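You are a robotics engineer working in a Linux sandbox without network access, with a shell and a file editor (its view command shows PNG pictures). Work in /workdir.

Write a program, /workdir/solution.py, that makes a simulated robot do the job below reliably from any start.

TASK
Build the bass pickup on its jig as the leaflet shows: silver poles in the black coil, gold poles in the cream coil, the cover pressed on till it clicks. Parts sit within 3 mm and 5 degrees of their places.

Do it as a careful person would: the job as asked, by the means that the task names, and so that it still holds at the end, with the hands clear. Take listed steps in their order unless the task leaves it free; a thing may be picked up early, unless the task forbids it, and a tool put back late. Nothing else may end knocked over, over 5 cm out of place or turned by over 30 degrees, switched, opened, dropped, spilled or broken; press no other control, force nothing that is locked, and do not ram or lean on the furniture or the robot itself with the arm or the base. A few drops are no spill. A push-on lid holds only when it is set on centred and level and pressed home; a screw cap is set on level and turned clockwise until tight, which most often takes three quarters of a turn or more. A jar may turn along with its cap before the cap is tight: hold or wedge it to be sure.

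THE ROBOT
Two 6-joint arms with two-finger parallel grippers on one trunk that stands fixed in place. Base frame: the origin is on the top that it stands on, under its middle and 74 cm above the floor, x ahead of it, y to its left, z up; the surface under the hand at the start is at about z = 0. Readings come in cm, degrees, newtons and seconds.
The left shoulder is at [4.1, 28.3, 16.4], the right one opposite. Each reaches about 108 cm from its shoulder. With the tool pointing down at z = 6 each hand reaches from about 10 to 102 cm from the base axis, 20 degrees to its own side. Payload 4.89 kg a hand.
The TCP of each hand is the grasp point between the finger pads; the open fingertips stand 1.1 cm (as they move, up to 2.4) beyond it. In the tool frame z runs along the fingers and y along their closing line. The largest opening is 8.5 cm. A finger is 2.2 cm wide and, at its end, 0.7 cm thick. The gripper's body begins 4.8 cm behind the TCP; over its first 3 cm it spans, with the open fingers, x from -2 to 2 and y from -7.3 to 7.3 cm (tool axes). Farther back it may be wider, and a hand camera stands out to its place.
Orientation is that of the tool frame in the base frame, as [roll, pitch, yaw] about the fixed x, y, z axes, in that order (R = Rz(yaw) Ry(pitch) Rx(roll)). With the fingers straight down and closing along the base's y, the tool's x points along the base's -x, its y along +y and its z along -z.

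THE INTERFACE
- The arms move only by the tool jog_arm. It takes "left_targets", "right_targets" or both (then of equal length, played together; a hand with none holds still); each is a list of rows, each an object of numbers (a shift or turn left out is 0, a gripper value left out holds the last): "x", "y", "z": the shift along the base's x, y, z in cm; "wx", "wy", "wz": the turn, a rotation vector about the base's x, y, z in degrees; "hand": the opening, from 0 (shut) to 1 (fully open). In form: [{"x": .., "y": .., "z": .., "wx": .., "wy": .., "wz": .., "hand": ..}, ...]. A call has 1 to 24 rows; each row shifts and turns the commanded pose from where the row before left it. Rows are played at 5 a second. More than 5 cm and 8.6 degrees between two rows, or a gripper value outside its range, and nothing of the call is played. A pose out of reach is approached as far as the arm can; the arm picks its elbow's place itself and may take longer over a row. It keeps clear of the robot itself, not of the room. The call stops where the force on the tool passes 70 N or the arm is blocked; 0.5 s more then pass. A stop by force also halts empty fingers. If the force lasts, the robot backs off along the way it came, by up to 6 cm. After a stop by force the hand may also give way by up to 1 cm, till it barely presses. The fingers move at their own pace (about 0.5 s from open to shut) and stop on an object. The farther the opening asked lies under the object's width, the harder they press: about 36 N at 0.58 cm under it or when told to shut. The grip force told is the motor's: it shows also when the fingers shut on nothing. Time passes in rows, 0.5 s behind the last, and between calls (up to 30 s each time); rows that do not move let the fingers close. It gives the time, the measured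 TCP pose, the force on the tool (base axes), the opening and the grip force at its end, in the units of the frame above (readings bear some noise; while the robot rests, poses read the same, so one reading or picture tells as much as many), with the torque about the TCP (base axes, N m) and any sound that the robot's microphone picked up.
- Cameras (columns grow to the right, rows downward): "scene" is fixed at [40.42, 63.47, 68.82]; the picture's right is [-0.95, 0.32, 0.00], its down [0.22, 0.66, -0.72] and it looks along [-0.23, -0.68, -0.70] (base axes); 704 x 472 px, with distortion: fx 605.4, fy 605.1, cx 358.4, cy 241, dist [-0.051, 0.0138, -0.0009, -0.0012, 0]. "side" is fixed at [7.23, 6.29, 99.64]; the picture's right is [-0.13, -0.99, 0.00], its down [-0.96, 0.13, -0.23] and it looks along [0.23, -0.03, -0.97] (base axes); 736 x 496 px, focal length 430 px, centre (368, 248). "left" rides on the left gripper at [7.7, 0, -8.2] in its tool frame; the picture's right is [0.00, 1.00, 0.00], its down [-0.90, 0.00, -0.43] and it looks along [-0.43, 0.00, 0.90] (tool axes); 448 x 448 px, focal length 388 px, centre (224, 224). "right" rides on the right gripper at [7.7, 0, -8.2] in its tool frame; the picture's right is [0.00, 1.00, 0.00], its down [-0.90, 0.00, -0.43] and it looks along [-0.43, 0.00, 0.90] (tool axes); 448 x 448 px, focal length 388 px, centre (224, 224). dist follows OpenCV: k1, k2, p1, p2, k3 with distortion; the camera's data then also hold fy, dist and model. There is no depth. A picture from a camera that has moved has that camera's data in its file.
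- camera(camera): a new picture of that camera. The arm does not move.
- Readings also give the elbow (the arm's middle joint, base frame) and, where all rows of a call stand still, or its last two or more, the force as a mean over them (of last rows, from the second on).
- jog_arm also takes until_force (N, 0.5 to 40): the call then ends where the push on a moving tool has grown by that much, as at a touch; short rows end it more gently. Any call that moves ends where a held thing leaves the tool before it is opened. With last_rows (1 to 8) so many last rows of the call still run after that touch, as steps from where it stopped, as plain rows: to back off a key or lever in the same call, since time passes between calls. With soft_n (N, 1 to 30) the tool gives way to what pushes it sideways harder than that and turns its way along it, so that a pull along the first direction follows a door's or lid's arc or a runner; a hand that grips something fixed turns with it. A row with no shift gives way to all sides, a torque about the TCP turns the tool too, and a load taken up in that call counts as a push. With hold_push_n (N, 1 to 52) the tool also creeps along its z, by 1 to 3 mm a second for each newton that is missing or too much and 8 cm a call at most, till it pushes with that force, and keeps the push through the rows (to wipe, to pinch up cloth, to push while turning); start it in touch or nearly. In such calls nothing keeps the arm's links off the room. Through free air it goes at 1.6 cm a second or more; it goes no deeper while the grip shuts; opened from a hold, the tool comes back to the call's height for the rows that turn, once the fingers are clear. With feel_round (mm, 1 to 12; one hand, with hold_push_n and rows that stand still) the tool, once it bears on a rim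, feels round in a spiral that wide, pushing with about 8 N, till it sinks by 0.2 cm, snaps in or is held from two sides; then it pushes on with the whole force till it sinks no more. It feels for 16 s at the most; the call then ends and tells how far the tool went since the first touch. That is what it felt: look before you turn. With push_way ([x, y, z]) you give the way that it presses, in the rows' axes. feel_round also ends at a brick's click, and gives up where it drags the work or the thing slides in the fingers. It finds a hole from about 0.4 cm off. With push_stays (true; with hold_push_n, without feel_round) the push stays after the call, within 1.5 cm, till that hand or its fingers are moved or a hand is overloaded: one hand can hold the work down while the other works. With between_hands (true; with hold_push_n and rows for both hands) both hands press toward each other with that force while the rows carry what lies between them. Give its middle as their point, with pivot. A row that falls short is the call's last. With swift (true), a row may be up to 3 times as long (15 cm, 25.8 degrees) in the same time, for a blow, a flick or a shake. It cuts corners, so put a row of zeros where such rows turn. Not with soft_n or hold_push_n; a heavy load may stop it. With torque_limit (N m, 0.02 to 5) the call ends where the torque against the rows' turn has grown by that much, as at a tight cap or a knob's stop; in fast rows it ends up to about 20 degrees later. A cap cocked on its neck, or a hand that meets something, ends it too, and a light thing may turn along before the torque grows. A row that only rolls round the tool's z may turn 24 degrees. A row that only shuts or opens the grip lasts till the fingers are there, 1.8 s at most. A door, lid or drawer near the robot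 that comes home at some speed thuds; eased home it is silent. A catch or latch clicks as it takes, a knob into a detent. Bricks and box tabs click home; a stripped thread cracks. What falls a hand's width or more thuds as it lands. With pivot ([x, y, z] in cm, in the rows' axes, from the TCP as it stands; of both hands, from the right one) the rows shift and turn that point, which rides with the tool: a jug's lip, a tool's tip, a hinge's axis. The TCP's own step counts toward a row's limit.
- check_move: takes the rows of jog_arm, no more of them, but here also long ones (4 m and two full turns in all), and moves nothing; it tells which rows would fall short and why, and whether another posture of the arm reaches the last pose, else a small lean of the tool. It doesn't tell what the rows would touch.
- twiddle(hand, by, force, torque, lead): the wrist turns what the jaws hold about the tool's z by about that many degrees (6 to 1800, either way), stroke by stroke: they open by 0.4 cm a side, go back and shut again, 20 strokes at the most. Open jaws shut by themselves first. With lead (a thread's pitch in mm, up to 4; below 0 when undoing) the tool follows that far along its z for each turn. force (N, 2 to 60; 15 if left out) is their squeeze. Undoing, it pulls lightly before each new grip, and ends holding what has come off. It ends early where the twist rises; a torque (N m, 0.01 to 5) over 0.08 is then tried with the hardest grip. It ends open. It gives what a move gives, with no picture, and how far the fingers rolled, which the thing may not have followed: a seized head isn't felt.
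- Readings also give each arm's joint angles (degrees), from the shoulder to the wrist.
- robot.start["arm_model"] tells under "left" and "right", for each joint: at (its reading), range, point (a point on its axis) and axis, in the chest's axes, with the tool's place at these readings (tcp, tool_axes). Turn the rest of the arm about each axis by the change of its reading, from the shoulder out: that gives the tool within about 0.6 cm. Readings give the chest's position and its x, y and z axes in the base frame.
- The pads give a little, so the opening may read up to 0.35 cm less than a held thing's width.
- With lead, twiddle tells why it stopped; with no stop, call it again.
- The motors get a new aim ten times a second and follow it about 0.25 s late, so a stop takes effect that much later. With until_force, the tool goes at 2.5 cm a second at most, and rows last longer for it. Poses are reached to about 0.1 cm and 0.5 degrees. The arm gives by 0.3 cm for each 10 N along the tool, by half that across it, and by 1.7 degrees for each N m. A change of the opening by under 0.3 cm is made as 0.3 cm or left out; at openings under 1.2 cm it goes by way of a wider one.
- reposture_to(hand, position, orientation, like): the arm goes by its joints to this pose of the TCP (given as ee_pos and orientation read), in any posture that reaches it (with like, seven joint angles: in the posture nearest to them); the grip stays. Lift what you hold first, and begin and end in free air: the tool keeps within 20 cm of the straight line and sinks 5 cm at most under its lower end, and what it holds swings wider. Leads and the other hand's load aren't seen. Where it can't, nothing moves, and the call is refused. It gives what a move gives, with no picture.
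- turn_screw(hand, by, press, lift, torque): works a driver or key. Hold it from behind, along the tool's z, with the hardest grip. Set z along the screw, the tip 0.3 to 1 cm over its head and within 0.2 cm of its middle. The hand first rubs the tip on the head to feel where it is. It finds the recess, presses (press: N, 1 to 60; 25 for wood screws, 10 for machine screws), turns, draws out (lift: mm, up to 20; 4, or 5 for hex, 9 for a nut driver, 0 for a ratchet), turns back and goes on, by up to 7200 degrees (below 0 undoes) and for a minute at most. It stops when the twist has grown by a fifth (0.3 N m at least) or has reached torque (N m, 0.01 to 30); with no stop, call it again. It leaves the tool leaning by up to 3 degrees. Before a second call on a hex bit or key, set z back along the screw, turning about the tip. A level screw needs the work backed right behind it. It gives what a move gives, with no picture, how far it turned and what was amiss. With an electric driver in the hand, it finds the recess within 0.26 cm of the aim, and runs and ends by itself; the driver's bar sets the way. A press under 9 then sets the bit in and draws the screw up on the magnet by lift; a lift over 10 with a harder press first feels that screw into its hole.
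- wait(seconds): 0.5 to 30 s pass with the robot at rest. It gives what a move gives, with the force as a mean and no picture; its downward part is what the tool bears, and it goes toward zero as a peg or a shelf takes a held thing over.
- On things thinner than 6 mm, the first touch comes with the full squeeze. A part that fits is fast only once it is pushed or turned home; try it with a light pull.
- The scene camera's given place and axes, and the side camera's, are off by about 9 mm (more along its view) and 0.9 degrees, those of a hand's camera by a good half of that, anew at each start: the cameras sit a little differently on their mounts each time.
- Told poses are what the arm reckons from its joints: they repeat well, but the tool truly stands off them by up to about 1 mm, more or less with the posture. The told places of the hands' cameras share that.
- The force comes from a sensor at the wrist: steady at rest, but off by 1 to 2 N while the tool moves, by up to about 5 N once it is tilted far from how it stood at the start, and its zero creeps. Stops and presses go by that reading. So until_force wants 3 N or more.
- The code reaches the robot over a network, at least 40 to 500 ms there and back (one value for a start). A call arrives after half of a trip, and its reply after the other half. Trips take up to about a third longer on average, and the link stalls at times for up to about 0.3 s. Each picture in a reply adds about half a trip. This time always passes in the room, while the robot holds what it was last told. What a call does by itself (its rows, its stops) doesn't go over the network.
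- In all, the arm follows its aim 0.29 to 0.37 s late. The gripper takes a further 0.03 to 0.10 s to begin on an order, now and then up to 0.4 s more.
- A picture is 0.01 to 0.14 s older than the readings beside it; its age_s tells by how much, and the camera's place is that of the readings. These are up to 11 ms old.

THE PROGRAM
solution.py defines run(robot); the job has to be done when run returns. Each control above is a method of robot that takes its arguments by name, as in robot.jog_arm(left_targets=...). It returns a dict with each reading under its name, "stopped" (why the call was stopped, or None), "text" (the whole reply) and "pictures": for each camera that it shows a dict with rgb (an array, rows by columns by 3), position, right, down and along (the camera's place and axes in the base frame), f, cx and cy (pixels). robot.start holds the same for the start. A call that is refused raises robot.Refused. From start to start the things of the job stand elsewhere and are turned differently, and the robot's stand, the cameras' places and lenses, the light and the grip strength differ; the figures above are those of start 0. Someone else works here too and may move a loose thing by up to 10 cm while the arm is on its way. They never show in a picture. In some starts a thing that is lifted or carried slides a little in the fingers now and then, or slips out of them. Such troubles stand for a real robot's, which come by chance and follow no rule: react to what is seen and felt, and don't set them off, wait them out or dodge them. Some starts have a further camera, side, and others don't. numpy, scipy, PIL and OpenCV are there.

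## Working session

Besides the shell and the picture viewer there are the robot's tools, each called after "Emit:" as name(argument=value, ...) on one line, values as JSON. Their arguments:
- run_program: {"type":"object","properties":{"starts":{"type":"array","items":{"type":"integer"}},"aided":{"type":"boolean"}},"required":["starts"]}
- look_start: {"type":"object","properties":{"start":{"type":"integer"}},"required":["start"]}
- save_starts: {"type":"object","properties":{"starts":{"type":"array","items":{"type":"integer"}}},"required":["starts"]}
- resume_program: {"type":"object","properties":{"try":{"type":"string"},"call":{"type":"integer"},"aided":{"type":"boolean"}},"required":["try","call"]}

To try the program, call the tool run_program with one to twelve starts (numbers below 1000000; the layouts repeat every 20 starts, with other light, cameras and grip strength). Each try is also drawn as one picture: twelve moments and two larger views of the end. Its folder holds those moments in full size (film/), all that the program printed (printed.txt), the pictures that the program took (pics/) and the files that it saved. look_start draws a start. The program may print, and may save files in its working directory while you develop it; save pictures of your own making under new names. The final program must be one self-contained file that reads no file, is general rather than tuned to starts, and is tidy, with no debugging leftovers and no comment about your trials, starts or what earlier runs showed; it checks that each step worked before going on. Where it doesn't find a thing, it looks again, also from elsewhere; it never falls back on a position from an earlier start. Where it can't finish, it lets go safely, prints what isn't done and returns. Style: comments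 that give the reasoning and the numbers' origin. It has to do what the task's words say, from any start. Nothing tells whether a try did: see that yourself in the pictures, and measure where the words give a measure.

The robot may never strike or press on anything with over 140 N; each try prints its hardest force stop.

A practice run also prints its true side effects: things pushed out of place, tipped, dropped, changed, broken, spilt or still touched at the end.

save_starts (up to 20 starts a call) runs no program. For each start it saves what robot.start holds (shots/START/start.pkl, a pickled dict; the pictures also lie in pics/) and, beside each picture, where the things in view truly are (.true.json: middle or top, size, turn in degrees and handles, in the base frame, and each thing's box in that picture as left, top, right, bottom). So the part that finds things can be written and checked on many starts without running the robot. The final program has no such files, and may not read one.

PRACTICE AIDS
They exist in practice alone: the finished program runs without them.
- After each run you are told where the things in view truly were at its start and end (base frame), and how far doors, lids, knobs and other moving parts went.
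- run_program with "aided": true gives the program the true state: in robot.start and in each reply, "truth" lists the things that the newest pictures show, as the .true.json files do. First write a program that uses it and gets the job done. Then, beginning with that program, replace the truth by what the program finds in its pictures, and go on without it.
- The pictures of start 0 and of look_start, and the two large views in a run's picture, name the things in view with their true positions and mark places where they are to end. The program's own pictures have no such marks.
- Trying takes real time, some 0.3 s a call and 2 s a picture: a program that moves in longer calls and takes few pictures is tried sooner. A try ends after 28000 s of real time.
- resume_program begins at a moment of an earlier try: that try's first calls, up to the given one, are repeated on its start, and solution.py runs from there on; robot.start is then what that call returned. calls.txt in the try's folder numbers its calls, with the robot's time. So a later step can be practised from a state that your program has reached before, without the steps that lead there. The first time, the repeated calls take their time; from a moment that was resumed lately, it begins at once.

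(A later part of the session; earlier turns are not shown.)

Emit:
run_program(starts=[184,185,186,187,188,189,190,191,192,193,194,195])

```text
start 184: the program ran to its end; ended at 1281 s after 783 calls; force stops 0; side effects: none; picture: runs/034_start184/film.png
truly, at the start (base frame, cm): base plate middle [21.6, 12.4, 2.2], turned -95.0 degrees; bar magnet middle [24.3, 18.7, 1.3], turned -55.0 degrees; black coil middle [36.7, 13.9, 0.7], turned -96.0 degrees; silver pole piece middle [14.0, -3.1, 1.1], turned -94.0 degrees; silver pole piece middle [34.7, -31.6, 1.1], turned 91.0 degrees; silver pole piece middle [38.4, -21.8, 1.1], turned 95.0 degrees; cream coil middle [17.3, 6.5, 0.7], turned -145.0 degrees; gold pole piece middle [35.8, -25.5, 1.1], turned 65.0 degrees; gold pole piece middle [16.8, 0.8, 1.1], turned -158.0 degrees; gold pole piece middle [16.0, -33.3, 1.1], turned 61.0 degrees; gold pole piece middle [15.2, -10.8, 1.1], turned 16.0 degrees; bass cover middle [40.9, -12.9, 1.1], turned -98.0 degrees; leaflet middle [60.7, -1.7, 13.3], turned -87.0 degrees; peg board middle [33.3, 36.5, 1.0], turned -90.0 degrees; control knob middle [47.8, 45.3, 1.0], turned -90.0 degrees; magnet rest middle [24.3, 18.7, 0.5], turned -55.0 degrees
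truly, at the end (base frame, cm): base plate middle [29.8, -2.0, 3.2], turned -90.0 degrees; bar magnet middle [29.8, -2.0, 2.9], turned -91.0 degrees; black coil middle [28.6, -2.0, 3.9], turned -90.0 degrees; silver pole piece middle [28.6, 0.9, 3.7], turned 163.0 degrees; silver pole piece middle [28.6, -1.0, 3.7], turned -179.0 degrees; silver pole piece middle [28.6, -2.9, 3.7], turned 169.0 degrees; cream coil middle [31.0, -1.9, 3.9], turned -90.0 degrees; gold pole piece middle [31.0, 0.9, 3.7], turned -44.0 degrees; bass cover middle [29.8, -2.0, 3.7], turned -90.0 degrees; control knob middle [47.8, 45.3, 1.0], turned -90.0 degrees; control knob middle [47.8, 50.9, 1.0], turned -90.0 degrees; pickup cover middle [39.3, 45.3, 0.9], turned -86.0 degrees; pickup cover middle [39.3, 50.9, 0.9], turned -89.0 degrees; control knob middle [47.8, 56.5, 1.0], turned -90.0 degrees; pickup cover middle [39.3, 56.5, 0.9], turned -92.0 degrees; peg board middle [33.3, 36.5, 1.0], turned -90.0 degrees
Setback: the plate slipped out.
Setback: the cream coil isn't where it was.
Setback: the silver pole slipped out.
Setback: the gold pole slipped out.
Setback: the gold pole isn't where it was.
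The pickup is built and its cover has clicked.

start 185: the program ran to its end; ended at 742 s after 467 calls; force stops 0; side effects: none; picture: runs/034_start185/film.png
truly, at the start (base frame, cm): base plate middle [35.2, 20.0, 0.8], turned -92.0 degrees; bar magnet middle [28.6, 19.7, 1.3], turned -119.0 degrees; black coil middle [8.3, 20.3, 0.7], turned 2.0 degrees; silver pole piece middle [29.7, -23.5, 1.1], turned 126.0 degrees; silver pole piece middle [30.2, -3.0, 1.1], turned -150.0 degrees; silver pole piece middle [12.0, 1.1, 1.1], turned -118.0 degrees; silver pole piece middle [41.5, 1.8, 1.1], turned 140.0 degrees; cream coil middle [36.2, 3.0, 0.7], turned -68.0 degrees; gold pole piece middle [36.4, 11.5, 1.1], turned 99.0 degrees; gold pole piece middle [38.9, -5.3, 1.1], turned -12.0 degrees; gold pole piece middle [32.8, -5.9, 1.1], turned 156.0 degrees; gold pole piece middle [8.0, -5.1, 1.1], turned 147.0 degrees; bass cover middle [38.3, -23.2, 1.1], turned 127.0 degrees; leaflet middle [56.2, -2.9, 13.3], turned -91.0 degrees; magnet rest middle [28.6, 19.7, 0.5], turned -119.0 degrees; pole rack middle [23.3, -14.5, 0.7], turned -90.0 degrees
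truly, at the end (base frame, cm): base plate middle [24.8, 3.0, 3.2], turned -90.0 degrees; bar magnet middle [24.9, 3.0, 2.9], turned 90.0 degrees; black coil middle [23.6, 3.0, 3.9], turned 90.0 degrees; silver pole piece middle [23.6, 5.9, 3.7], turned -178.0 degrees; silver pole piece middle [23.6, 4.0, 3.7], turned -60.0 degrees; silver pole piece middle [23.6, 0.2, 3.7], turned -156.0 degrees; silver pole piece middle [23.6, 2.1, 3.7], turned 78.0 degrees; cream coil middle [26.0, 3.0, 3.9], turned -90.0 degrees; gold pole piece middle [26.0, 0.2, 3.7], turned 41.0 degrees; gold pole piece middle [26.0, 2.0, 3.7], turned 48.0 degrees; gold pole piece middle [26.0, 5.9, 3.7], turned 60.0 degrees; gold pole piece middle [26.0, 3.9, 3.7], turned 115.0 degrees; bass cover middle [24.8, 3.0, 3.7], turned -91.0 degrees; control knob middle [42.8, 50.3, 1.0], turned -90.0 degrees; switch tip middle [34.3, 41.5, 1.6], turned -90.0 degrees; control knob middle [42.8, 55.9, 1.0], turned -90.0 degrees
Setback: the gold pole slipped out.
The pickup is built and its cover has clicked.

start 186: the program ran to its end; ended at 621 s after 413 calls; force stops 0; side effects: none; picture: runs/034_start186/film.png
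truly, at the start (base frame, cm): base plate middle [37.1, 20.9, 2.0], turned -56.0 degrees; bar magnet middle [41.9, 21.4, 1.3], turned -69.0 degrees; black coil middle [20.5, 18.9, 0.7], turned 21.0 degrees; silver pole piece middle [15.7, 7.5, 1.1], turned 111.0 degrees; silver pole piece middle [23.8, -25.0, 1.1], turned 34.0 degrees; silver pole piece middle [12.2, -1.2, 1.1], turned -65.0 degrees; silver pole piece middle [42.1, -0.9, 1.1], turned -178.0 degrees; cream coil middle [34.2, 7.5, 0.7], turned -57.0 degrees; gold pole piece middle [15.3, -12.9, 1.1], turned 5.0 degrees; gold pole piece middle [9.5, -7.3, 1.1], turned -67.0 degrees; gold pole piece middle [30.5, -23.1, 1.1], turned 98.0 degrees; gold pole piece middle [31.6, -19.2, 1.1], turned 82.0 degrees; bass cover middle [38.5, -10.5, 1.1], turned -100.0 degrees; leaflet middle [57.8, 10.6, 13.3], turned -91.0 degrees; magnet rest middle [41.9, 21.4, 0.5], turned -69.0 degrees; plate rest middle [34.4, 18.6, 0.7], turned -69.0 degrees
truly, at the end (base frame, cm): base plate middle [24.8, 8.0, 3.2], turned -90.0 degrees; bar magnet middle [24.8, 8.0, 2.9], turned -91.0 degrees; black coil middle [23.6, 8.0, 3.9], turned -90.0 degrees; silver pole piece middle [23.6, 10.9, 3.7], turned 72.0 degrees; silver pole piece middle [23.6, 9.0, 3.7], turned 107.0 degrees; silver pole piece middle [23.5, 5.2, 3.7], turned -10.0 degrees; silver pole piece middle [23.6, 7.1, 3.7], turned -116.0 degrees; cream coil middle [26.0, 7.9, 3.9], turned -90.0 degrees; gold pole piece middle [26.0, 10.8, 3.7], turned 49.0 degrees; gold pole piece middle [26.0, 7.0, 3.7], turned -49.0 degrees; gold pole piece middle [26.0, 5.1, 3.7], turned 171.0 degrees; gold pole piece middle [26.0, 8.9, 3.7], turned 159.0 degrees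; bass cover middle [24.8, 8.0, 3.7], turned -90.0 degrees; pickup cover middle [34.3, 55.3, 0.9], turned -86.0 degrees; knurled nut middle [26.3, 46.5, 1.8], turned -90.0 degrees; peg board middle [28.3, 46.5, 1.0], turned -90.0 degrees
The pickup is built and its cover has clicked.

start 187: the program ran to its end; ended at 753 s after 431 calls; force stops 0; side effects: none; picture: runs/034_start187/film.png
truly, at the start (base frame, cm): base plate middle [10.2, 7.2, 0.8], turned -91.0 degrees; bar magnet middle [24.6, 26.7, 1.3], turned -74.0 degrees; black coil middle [35.7, 23.3, 0.7], turned 87.0 degrees; silver pole piece middle [18.2, -26.2, 1.1], turned 30.0 degrees; silver pole piece middle [8.8, -8.2, 1.1], turned 12.0 degrees; silver pole piece middle [3.6, -16.5, 1.1], turned -166.0 degrees; silver pole piece middle [24.6, 18.2, 1.1], turned -35.0 degrees; cream coil middle [32.5, 7.0, 0.7], turned -114.0 degrees; gold pole piece middle [28.9, 17.2, 1.1], turned -158.0 degrees; gold pole piece middle [33.3, 14.5, 1.1], turned -33.0 degrees; gold pole piece middle [8.2, 15.9, 1.1], turned 150.0 degrees; gold pole piece middle [23.5, -23.1, 1.1], turned -13.0 degrees; bass cover middle [31.3, -10.3, 1.1], turned 70.0 degrees; leaflet middle [52.5, 11.0, 13.3], turned -89.0 degrees; magnet rest middle [24.6, 26.7, 0.5], turned -74.0 degrees; switch tip middle [29.3, 46.5, 1.6], turned -90.0 degrees
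truly, at the end (base frame, cm): base plate middle [19.8, 8.0, 3.2], turned -90.0 degrees; bar magnet middle [19.8, 8.0, 2.9], turned -91.0 degrees; black coil middle [18.6, 8.0, 3.9], turned 90.0 degrees; silver pole piece middle [18.6, 5.2, 3.7], turned 90.0 degrees; silver pole piece middle [18.6, 9.0, 3.7], turned 23.0 degrees; silver pole piece middle [18.6, 7.1, 3.7], turned -136.0 degrees; silver pole piece middle [18.5, 10.8, 3.7], turned -100.0 degrees; cream coil middle [20.9, 8.0, 3.9], turned -90.0 degrees; gold pole piece middle [21.0, 7.0, 3.7], turned 137.0 degrees; gold pole piece middle [20.9, 10.8, 3.7], turned -96.0 degrees; gold pole piece middle [20.9, 8.9, 3.7], turned 120.0 degrees; gold pole piece middle [21.0, 5.1, 3.7], turned 64.0 degrees; bass cover middle [19.8, 8.0, 3.7], turned 90.0 degrees; control knob middle [37.8, 55.3, 1.0], turned -90.0 degrees; switch tip middle [29.3, 46.5, 1.6], turned -90.0 degrees; control knob middle [37.8, 60.9, 1.0], turned -90.0 degrees
Setback: the plate isn't where it was.
The pickup is built and its cover has clicked.

start 188: the program ran to its end; ended at 548 s after 398 calls; force stops 0; side effects: none; picture: runs/034_start188/film.png
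truly, at the start (base frame, cm): base plate middle [43.4, 24.1, 0.8], turned -96.0 degrees; bar magnet middle [39.8, 15.6, 1.3], turned -126.0 degrees; black coil middle [13.3, 0.8, 0.7], turned 127.0 degrees; silver pole piece middle [38.8, 2.6, 1.1], turned 23.0 degrees; silver pole piece middle [4.9, -14.1, 1.1], turned -11.0 degrees; silver pole piece middle [35.8, 6.9, 1.1], turned 176.0 degrees; silver pole piece middle [14.8, -9.8, 1.1], turned -148.0 degrees; cream coil middle [37.1, -6.8, 0.7], turned -67.0 degrees; gold pole piece middle [38.9, -14.1, 1.1], turned -157.0 degrees; gold pole piece middle [47.7, -5.1, 1.1], turned 60.0 degrees; gold pole piece middle [20.4, -4.3, 1.1], turned -111.0 degrees; gold pole piece middle [21.2, 5.9, 1.1], turned 71.0 degrees; bass cover middle [25.8, -33.4, 1.1], turned 168.0 degrees; leaflet middle [61.7, -4.7, 13.3], turned -89.0 degrees; magnet rest middle [39.8, 15.6, 0.5], turned -126.0 degrees; plate rest middle [33.3, 20.2, 0.7], turned -126.0 degrees
truly, at the end (base frame, cm): base plate middle [29.8, -2.0, 3.2], turned -90.0 degrees; bar magnet middle [29.8, -2.0, 2.9], turned 90.0 degrees; black coil middle [28.5, -2.0, 3.9], turned 90.0 degrees; silver pole piece middle [28.5, 0.9, 3.7], turned -41.0 degrees; silver pole piece middle [28.5, -2.9, 3.7], turned 18.0 degrees; silver pole piece middle [28.5, -1.0, 3.7], turned 113.0 degrees; silver pole piece middle [28.6, -4.8, 3.7], turned -103.0 degrees; cream coil middle [30.9, -1.9, 3.9], turned -90.0 degrees; gold pole piece middle [30.9, -1.0, 3.7], turned -77.0 degrees; gold pole piece middle [30.9, 0.9, 3.7], turned 119.0 degrees; gold pole piece middle [30.9, -2.9, 3.7], turned -69.0 degrees; gold pole piece middle [30.9, -4.8, 3.7], turned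 24.0 degrees; bass cover middle [29.8, -2.0, 3.7], turned -90.0 degrees; pickup cover middle [39.3, 45.3, 0.9], turned -86.0 degrees; switch tip middle [39.3, 36.5, 1.6], turned -90.0 degrees; knurled nut middle [35.3, 36.5, 1.8], turned -90.0 degrees
The pickup is built and its cover has clicked.

start 189: the program ran to its end; ended at 758 s after 464 calls; force stops 0; side effects: none; picture: runs/034_start189/film.png
truly, at the start (base frame, cm): base plate middle [35.6, 21.6, 1.5], turned -91.0 degrees; bar magnet middle [31.9, 13.9, 1.3], turned -94.0 degrees; black coil middle [40.3, 8.9, 0.7], turned 70.0 degrees; silver pole piece middle [37.5, -20.7, 1.1], turned -137.0 degrees; silver pole piece middle [25.1, 4.9, 1.1], turned 0.0 degrees; silver pole piece middle [31.9, -33.8, 1.1], turned 64.0 degrees; silver pole piece middle [35.1, -28.4, 1.1], turned 159.0 degrees; cream coil middle [44.0, -10.7, 0.7], turned 156.0 degrees; gold pole piece middle [16.0, -28.0, 1.1], turned 110.0 degrees; gold pole piece middle [19.6, -9.5, 1.1], turned -139.0 degrees; gold pole piece middle [44.8, -24.5, 1.1], turned 89.0 degrees; gold pole piece middle [21.8, 4.2, 1.1], turned -117.0 degrees; bass cover middle [13.1, -5.1, 1.1], turned 69.0 degrees; leaflet middle [62.8, -1.4, 13.3], turned -88.0 degrees; magnet rest middle [31.9, 13.9, 0.5], turned -94.0 degrees; switch tip middle [39.3, 36.5, 1.6], turned -90.0 degrees
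truly, at the end (base frame, cm): base plate middle [29.8, -2.0, 3.2], turned -90.0 degrees; bar magnet middle [29.8, -1.9, 2.9], turned -90.0 degrees; black coil middle [28.6, -1.9, 3.9], turned 90.0 degrees; silver pole piece middle [28.6, 0.9, 3.7], turned -63.0 degrees; silver pole piece middle [28.6, -1.0, 3.7], turned -76.0 degrees; silver pole piece middle [28.6, -4.8, 3.7], turned 166.0 degrees; silver pole piece middle [28.6, -2.9, 3.7], turned -105.0 degrees; cream coil middle [31.0, -1.9, 3.9], turned -90.0 degrees; gold pole piece middle [31.0, -1.0, 3.7], turned 165.0 degrees; gold pole piece middle [31.0, -4.8, 3.7], turned -96.0 degrees; gold pole piece middle [31.0, -2.9, 3.7], turned 176.0 degrees; gold pole piece middle [31.0, 0.9, 3.7], turned -163.0 degrees; bass cover middle [29.8, -2.0, 3.7], turned 90.0 degrees; control knob middle [47.8, 45.3, 1.0], turned -90.0 degrees; control knob middle [47.8, 50.9, 1.0], turned -90.0 degrees; pickup cover middle [39.3, 45.3, 0.9], turned -86.0 degrees
The pickup is built and its cover has clicked.

start 190: the program ran to its end; ended at 645 s after 425 calls; force stops 0; side effects: none; picture: runs/034_start190/film.png
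truly, at the start (base frame, cm): base plate middle [16.0, 30.1, 1.9], turned 142.0 degrees; bar magnet middle [33.5, 25.3, 1.3], turned -109.0 degrees; black coil middle [22.0, 5.2, 0.7], turned -56.0 degrees; silver pole piece middle [19.2, -1.5, 1.1], turned -66.0 degrees; silver pole piece middle [28.8, 21.7, 1.1], turned -54.0 degrees; silver pole piece middle [39.7, 4.9, 1.1], turned 63.0 degrees; silver pole piece middle [17.0, -10.9, 1.1], turned -136.0 degrees; cream coil middle [43.7, 16.9, 0.7], turned -135.0 degrees; gold pole piece middle [13.4, 8.4, 1.1], turned 74.0 degrees; gold pole piece middle [23.7, -18.9, 1.1], turned -1.0 degrees; gold pole piece middle [13.2, 0.5, 1.1], turned -105.0 degrees; gold pole piece middle [42.3, 8.0, 1.1], turned -169.0 degrees; bass cover middle [43.3, -24.6, 1.1], turned 95.0 degrees; leaflet middle [61.0, 9.1, 13.3], turned -85.0 degrees; magnet rest middle [33.5, 25.3, 0.5], turned -109.0 degrees
truly, at the end (base frame, cm): base plate middle [29.8, 8.0, 3.2], turned 90.0 degrees; bar magnet middle [29.8, 7.9, 2.9], turned 91.0 degrees; black coil middle [28.6, 8.0, 3.9], turned -90.0 degrees; silver pole piece middle [28.6, 7.0, 3.7], turned -39.0 degrees; silver pole piece middle [28.6, 10.8, 3.7], turned -132.0 degrees; silver pole piece middle [28.6, 8.9, 3.7], turned 11.0 degrees; silver pole piece middle [28.6, 5.1, 3.7], turned -92.0 degrees; cream coil middle [31.0, 7.9, 3.9], turned 90.0 degrees; gold pole piece middle [31.0, 7.0, 3.7], turned 45.0 degrees; gold pole piece middle [31.0, 5.1, 3.7], turned 59.0 degrees; gold pole piece middle [31.0, 8.9, 3.7], turned -60.0 degrees; gold pole piece middle [31.0, 10.8, 3.7], turned 132.0 degrees; bass cover middle [29.8, 8.0, 3.7], turned 90.0 degrees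; control knob middle [47.8, 55.3, 1.0], turned -90.0 degrees; pickup cover middle [39.3, 55.3, 0.9], turned -86.0 degrees; peg board middle [33.3, 46.5, 1.0], turned -90.0 degrees
The pickup is built and its cover has clicked.

start 191: the program ran to its end; ended at 704 s after 403 calls; force stops 0; side effects: none; picture: runs/034_start191/film.png
truly, at the start (base frame, cm): base plate middle [28.9, 21.4, 0.8], turned -44.0 degrees; bar magnet middle [32.1, 13.5, 1.3], turned -90.0 degrees; black coil middle [43.0, 25.4, 0.7], turned -56.0 degrees; silver pole piece middle [18.8, -17.1, 1.1], turned 87.0 degrees; silver pole piece middle [38.6, -1.5, 1.1], turned -64.0 degrees; silver pole piece middle [41.3, -5.3, 1.1], turned -12.0 degrees; silver pole piece middle [42.9, -2.3, 1.1], turned 17.0 degrees; cream coil middle [42.0, -13.1, 0.7], turned 171.0 degrees; gold pole piece middle [10.0, 8.4, 1.1], turned -168.0 degrees; gold pole piece middle [43.0, -19.5, 1.1], turned -2.0 degrees; gold pole piece middle [27.9, -30.9, 1.1], turned 84.0 degrees; gold pole piece middle [22.2, -21.4, 1.1], turned 82.0 degrees; bass cover middle [15.7, -7.7, 1.1], turned 159.0 degrees; leaflet middle [61.4, -9.2, 13.3], turned -95.0 degrees; switch tip middle [39.3, 36.5, 1.6], turned -90.0 degrees; control knob middle [47.8, 45.3, 1.0], turned -90.0 degrees
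truly, at the end (base frame, cm): base plate middle [29.8, -2.0, 3.2], turned -90.0 degrees; bar magnet middle [29.9, -2.1, 2.9], turned -90.0 degrees; black coil middle [28.6, -2.1, 3.9], turned -90.0 degrees; silver pole piece middle [28.6, -1.1, 3.7], turned 143.0 degrees; silver pole piece middle [28.6, 0.8, 3.7], turned -7.0 degrees; silver pole piece middle [28.6, -4.9, 3.7], turned 45.0 degrees; silver pole piece middle [28.6, -3.0, 3.7], turned 76.0 degrees; cream coil middle [31.0, -2.1, 3.9], turned -90.0 degrees; gold pole piece middle [31.1, -3.0, 3.7], turned 161.0 degrees; gold pole piece middle [31.1, -4.9, 3.7], turned 71.0 degrees; gold pole piece middle [31.1, -1.1, 3.7], turned 164.0 degrees; bass cover middle [29.8, -2.0, 3.7], turned 90.0 degrees; control knob middle [47.8, 45.3, 1.0], turned -90.0 degrees; control knob middle [47.8, 50.9, 1.0], turned -90.0 degrees; pickup cover middle [39.3, 45.3, 0.9], turned -86.0 degrees; switch tip middle [39.3, 36.5, 1.6], turned -90.0 degrees
The pickup is built and its cover has clicked.

start 192: the program ran to its end; ended at 626 s after 420 calls; force stops 0; side effects: none; picture: runs/034_start192/film.png
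truly, at the start (base frame, cm): base plate middle [34.4, 29.1, 1.9], turned -122.0 degrees; bar magnet middle [31.7, 27.0, 1.3], turned -94.0 degrees; black coil middle [22.6, 31.6, 0.7], turned 12.0 degrees; silver pole piece middle [17.8, 23.7, 1.1], turned 12.0 degrees; silver pole piece middle [6.8, 7.6, 1.1], turned -18.0 degrees; silver pole piece middle [13.1, -2.7, 1.1], turned 173.0 degrees; silver pole piece middle [17.0, 1.3, 1.1], turned 100.0 degrees; cream coil middle [34.0, 0.7, 0.7], turned 70.0 degrees; gold pole piece middle [38.4, 18.4, 1.1], turned -55.0 degrees; gold pole piece middle [33.9, -10.4, 1.1], turned -145.0 degrees; gold pole piece middle [37.0, -13.8, 1.1], turned 87.0 degrees; gold pole piece middle [17.1, -1.6, 1.1], turned 46.0 degrees; bass cover middle [0.5, -11.2, 1.1], turned 3.0 degrees; leaflet middle [54.7, 13.9, 13.3], turned -98.0 degrees; pole rack middle [23.3, -9.5, 0.7], turned -90.0 degrees; switch tip middle [34.3, 46.5, 1.6], turned -90.0 degrees
truly, at the end (base frame, cm): base plate middle [24.8, 8.0, 3.2], turned 90.0 degrees; bar magnet middle [24.8, 8.0, 2.9], turned 90.0 degrees; black coil middle [23.6, 8.0, 3.9], turned -90.0 degrees; silver pole piece middle [23.6, 10.9, 3.7], turned -65.0 degrees; silver pole piece middle [23.6, 8.9, 3.7], turned -36.0 degrees; silver pole piece middle [23.6, 5.1, 3.7], turned -134.0 degrees; silver pole piece middle [23.6, 7.0, 3.7], turned 72.0 degrees; cream coil middle [25.9, 7.9, 3.9], turned 90.0 degrees; gold pole piece middle [25.9, 7.0, 3.7], turned -132.0 degrees; gold pole piece middle [26.0, 5.1, 3.7], turned -81.0 degrees; gold pole piece middle [25.9, 10.8, 3.7], turned 144.0 degrees; gold pole piece middle [26.0, 8.9, 3.7], turned 75.0 degrees; bass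 cover middle [24.8, 8.0, 3.7], turned 90.0 degrees; switch tip middle [34.3, 46.5, 1.6], turned -90.0 degrees; control knob middle [42.8, 55.3, 1.0], turned -90.0 degrees; knurled nut middle [30.3, 46.5, 1.8], turned -90.0 degrees
Setback: the plate isn't where it was.
The pickup is built and its cover has clicked.

start 193: the program ran to its end; ended at 576 s after 404 calls; force stops 0; side effects: none; picture: runs/034_start193/film.png
truly, at the start (base frame, cm): base plate middle [42.4, 8.3, 2.1], turned -115.0 degrees; bar magnet middle [33.3, 17.1, 1.3], turned -76.0 degrees; black coil middle [38.5, 28.9, 0.7], turned 85.0 degrees; silver pole piece middle [33.5, -8.1, 1.1], turned 167.0 degrees; silver pole piece middle [42.0, -15.1, 1.1], turned -86.0 degrees; silver pole piece middle [48.1, -16.1, 1.1], turned 89.0 degrees; silver pole piece middle [39.9, -2.5, 1.1], turned 132.0 degrees; cream coil middle [40.9, 5.2, 0.7], turned -99.0 degrees; gold pole piece middle [19.9, 1.3, 1.1], turned 138.0 degrees; gold pole piece middle [20.4, -9.8, 1.1], turned -27.0 degrees; gold pole piece middle [22.7, 15.6, 1.1], turned 57.0 degrees; gold pole piece middle [43.3, -5.8, 1.1], turned -48.0 degrees; bass cover middle [36.3, -16.3, 1.1], turned -87.0 degrees; leaflet middle [61.5, -5.8, 13.3], turned -93.0 degrees; magnet rest middle [33.3, 17.1, 0.5], turned -76.0 degrees; plate rest middle [26.8, 19.5, 0.7], turned -90.0 degrees
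truly, at the end (base frame, cm): base plate middle [29.8, 3.0, 3.2], turned -90.0 degrees; bar magnet middle [29.8, 2.9, 2.9], turned -90.0 degrees; black coil middle [28.6, 3.0, 3.9], turned -90.0 degrees; silver pole piece middle [28.6, 3.9, 3.7], turned -113.0 degrees; silver pole piece middle [28.6, 0.1, 3.7], turned -16.0 degrees; silver pole piece middle [28.6, 5.8, 3.7], turned 178.0 degrees; silver pole piece middle [28.6, 2.0, 3.7], turned -167.0 degrees; cream coil middle [31.0, 2.9, 3.9], turned -90.0 degrees; gold pole piece middle [31.0, 5.8, 3.7], turned 107.0 degrees; gold pole piece middle [31.0, 3.9, 3.7], turned 17.0 degrees; gold pole piece middle [31.0, 2.0, 3.7], turned -19.0 degrees; gold pole piece middle [31.0, 0.1, 3.7], turned 12.0 degrees; bass cover middle [29.8, 3.0, 3.7], turned -90.0 degrees; switch tip middle [39.3, 41.5, 1.6], turned -90.0 degrees; control knob middle [47.8, 50.3, 1.0], turned -90.0 degrees; knurled nut middle [35.3, 41.5, 1.8], turned -90.0 degrees
The pickup is built and its cover has clicked.

start 194: the program ran to its end; ended at 692 s after 435 calls; force stops 0; side effects: none; picture: runs/034_start194/film.png
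truly, at the start (base frame, cm): base plate middle [33.8, 11.8, 2.2], turned -48.0 degrees; bar magnet middle [34.8, 14.5, 1.3], turned -90.0 degrees; black coil middle [36.2, 21.7, 0.7], turned -9.0 degrees; silver pole piece middle [16.9, -1.0, 1.1], turned -48.0 degrees; silver pole piece middle [10.3, -8.3, 1.1], turned -149.0 degrees; silver pole piece middle [16.4, -5.0, 1.1], turned -59.0 degrees; silver pole piece middle [22.6, -8.2, 1.1], turned 72.0 degrees; cream coil middle [38.4, 5.7, 0.7], turned 176.0 degrees; gold pole piece middle [40.3, 1.3, 1.1], turned -22.0 degrees; gold pole piece middle [23.5, -0.3, 1.1], turned -108.0 degrees; gold pole piece middle [21.3, 7.8, 1.1], turned -56.0 degrees; gold pole piece middle [38.8, -13.9, 1.1], turned -143.0 degrees; bass cover middle [42.2, -6.9, 1.1], turned -28.0 degrees; leaflet middle [61.0, -5.0, 13.3], turned -90.0 degrees; magnet rest middle [34.8, 14.5, 0.5], turned -90.0 degrees; switch tip middle [39.3, 36.5, 1.6], turned -90.0 degrees
truly, at the end (base frame, cm): base plate middle [29.8, -2.0, 3.2], turned -90.0 degrees; bar magnet middle [29.8, -2.1, 2.9], turned -90.0 degrees; black coil middle [28.6, -2.0, 3.9], turned -90.0 degrees; silver pole piece middle [28.6, -2.9, 3.7], turned -18.0 degrees; silver pole piece middle [28.6, -1.0, 3.7], turned -119.0 degrees; silver pole piece middle [28.6, -4.8, 3.7], turned -29.0 degrees; silver pole piece middle [28.7, 0.9, 3.7], turned 114.0 degrees; cream coil middle [31.0, -2.1, 3.9], turned 90.0 degrees; gold pole piece middle [31.0, -4.9, 3.7], turned -77.0 degrees; gold pole piece middle [31.0, -3.0, 3.7], turned -35.0 degrees; gold pole piece middle [31.0, 0.8, 3.7], turned -102.0 degrees; gold pole piece middle [31.0, -1.1, 3.7], turned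 -73.0 degrees; bass cover middle [29.8, -2.0, 3.7], turned 89.0 degrees; control knob middle [47.8, 45.3, 1.0], turned -90.0 degrees; control knob middle [47.8, 50.9, 1.0], turned -90.0 degrees; pickup cover middle [39.3, 45.3, 0.9], turned -86.0 degrees
Setback: the black coil slipped out.
The pickup is built and its cover has clicked.

start 195: the program ran to its end; ended at 628 s after 416 calls; force stops 0; side effects: none; picture: runs/034_start195/film.png
truly, at the start (base frame, cm): base plate middle [40.5, 8.5, 1.9], turned -50.0 degrees; bar magnet middle [34.5, 29.2, 1.3], turned -66.0 degrees; black coil middle [44.5, 28.5, 0.7], turned 76.0 degrees; silver pole piece middle [22.3, 5.6, 1.1], turned -177.0 degrees; silver pole piece middle [9.6, -2.2, 1.1], turned 61.0 degrees; silver pole piece middle [34.8, -22.6, 1.1], turned -170.0 degrees; silver pole piece middle [20.6, -0.5, 1.1], turned -39.0 degrees; cream coil middle [42.7, 8.6, 0.7], turned -100.0 degrees; gold pole piece middle [41.7, -1.0, 1.1], turned 117.0 degrees; gold pole piece middle [24.0, 13.3, 1.1], turned 14.0 degrees; gold pole piece middle [7.3, -7.0, 1.1], turned 116.0 degrees; gold pole piece middle [47.5, -9.0, 1.1], turned -60.0 degrees; bass cover middle [40.4, -17.6, 1.1], turned 91.0 degrees; control knob middle [47.8, 55.3, 1.0], turned -90.0 degrees; leaflet middle [62.0, 8.4, 13.3], turned -92.0 degrees; switch tip middle [39.3, 46.5, 1.6], turned -90.0 degrees
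truly, at the end (base frame, cm): base plate middle [29.8, 8.0, 3.2], turned -90.0 degrees; bar magnet middle [29.8, 8.1, 2.9], turned -90.0 degrees; black coil middle [28.6, 8.1, 3.9], turned -90.0 degrees; silver pole piece middle [28.6, 9.0, 3.7], turned 137.0 degrees; silver pole piece middle [28.6, 7.1, 3.7], turned 153.0 degrees; silver pole piece middle [28.6, 10.9, 3.7], turned -98.0 degrees; silver pole piece middle [28.6, 5.2, 3.7], turned -13.0 degrees; cream coil middle [31.0, 8.0, 3.9], turned -90.0 degrees; gold pole piece middle [31.0, 7.0, 3.7], turned -62.0 degrees; gold pole piece middle [31.0, 5.2, 3.7], turned 113.0 degrees; gold pole piece middle [31.0, 10.9, 3.7], turned 0.0 degrees; bass cover middle [29.8, 8.0, 3.7], turned 89.0 degrees; knurled nut middle [35.3, 46.5, 1.8], turned -90.0 degrees; control knob middle [47.8, 55.3, 1.0], turned -90.0 degrees; pickup cover middle [39.3, 55.3, 0.9], turned -86.0 degrees; knurled nut middle [31.3, 46.5, 1.8], turned -90.0 degrees
The pickup is built and its cover has clicked.
```

```bash
cd /workdir && python - <<'EOF'
import glob, cv2, numpy as np
tiles=[]
for r in sorted(glob.glob('runs/034_start*')):
    p = sorted(x for x in glob.glob(r+'/pics/*.png') if 'left' in x or 'right' in x)[-1]
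    im = cv2.resize(cv2.imread(p),(336,336),interpolation=cv2.INTER_AREA)
    cv2.putText(im,r[-3:],(5,22),0,0.7,(0,255,255),2)
    tiles.append(im)
cv2.imwrite('dev/end034.png',np.vstack([np.hstack(tiles[i:i+4]) for i in range(0,12,4)]))
EOF
for d in runs/034_start*; do cmp $d/solution.py solution.py; done; grep -h Setback runs/03[34]_start*/printed.txt | sort | uniq -c; grep -l Setback runs/03[34]_start*/printed.txt | wc -l
```

```text
      2 Setback: the black coil slipped out.
      1 Setback: the cream coil isn't where it was.
      1 Setback: the fingers touched something beside the black coil.
      1 Setback: the gold pole isn't where it was.
      2 Setback: the gold pole slipped out.
      2 Setback: the plate isn't where it was.
      1 Setback: the plate slipped out.
      4 Setback: the silver pole isn't where it was.
      1 Setback: the silver pole slipped out.
11
```

View /workdir/dev/end034.png

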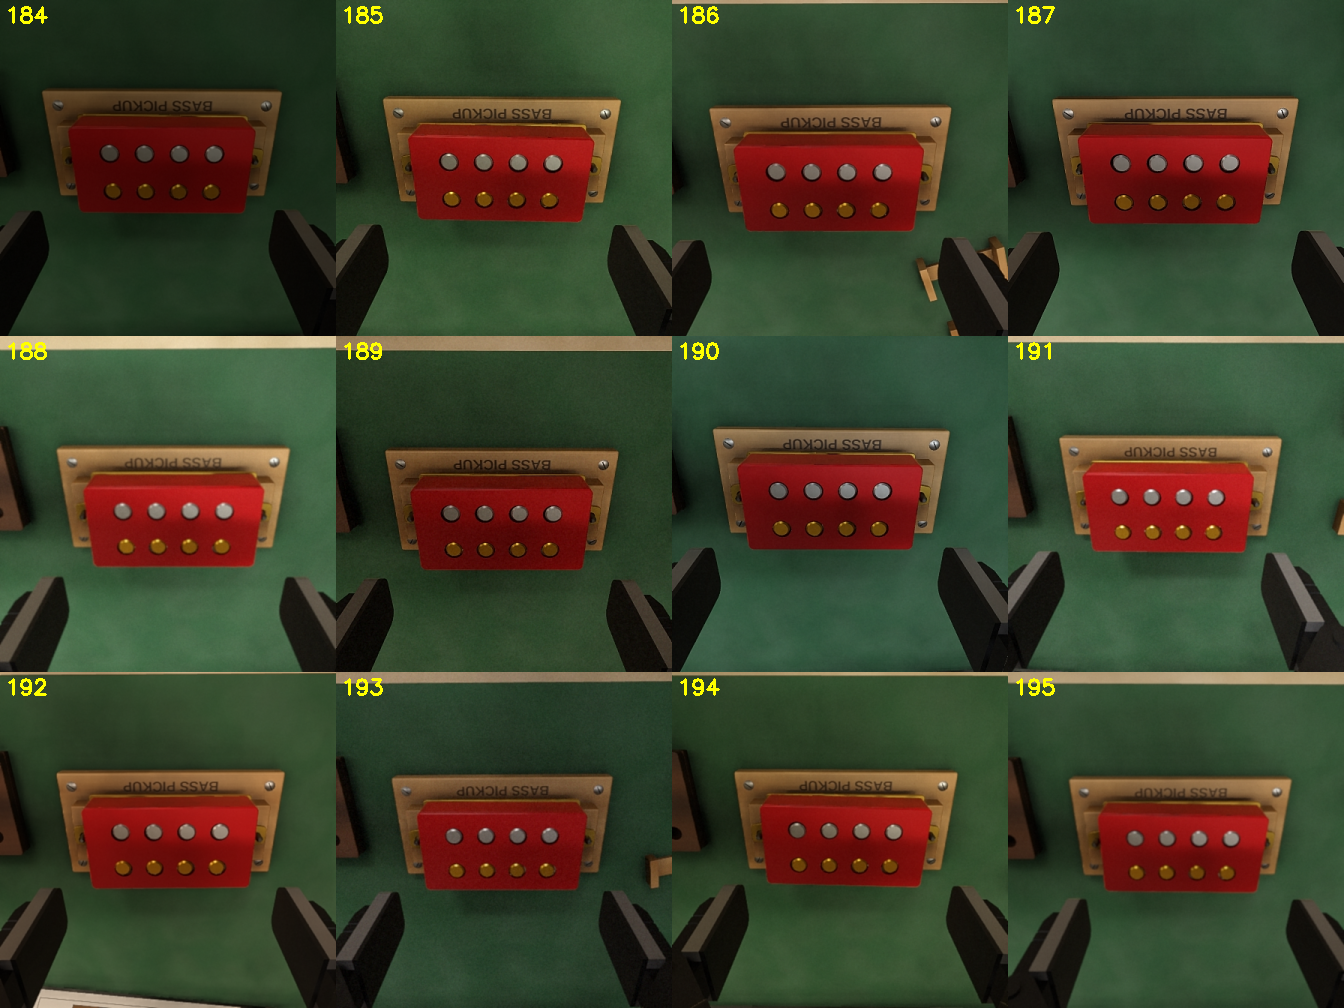

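View /workdir/runs/034_start184/film.png

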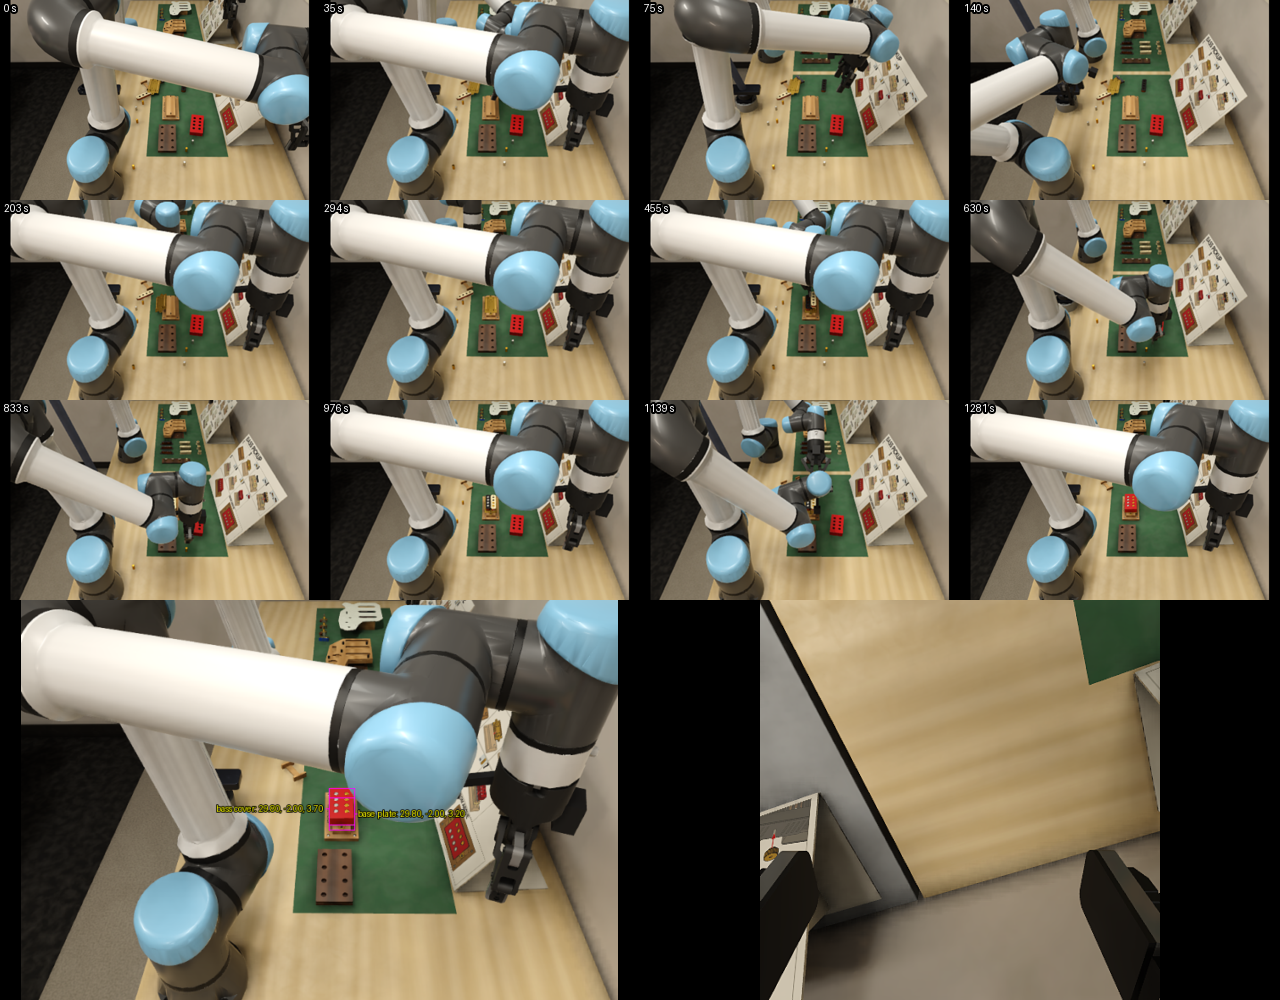

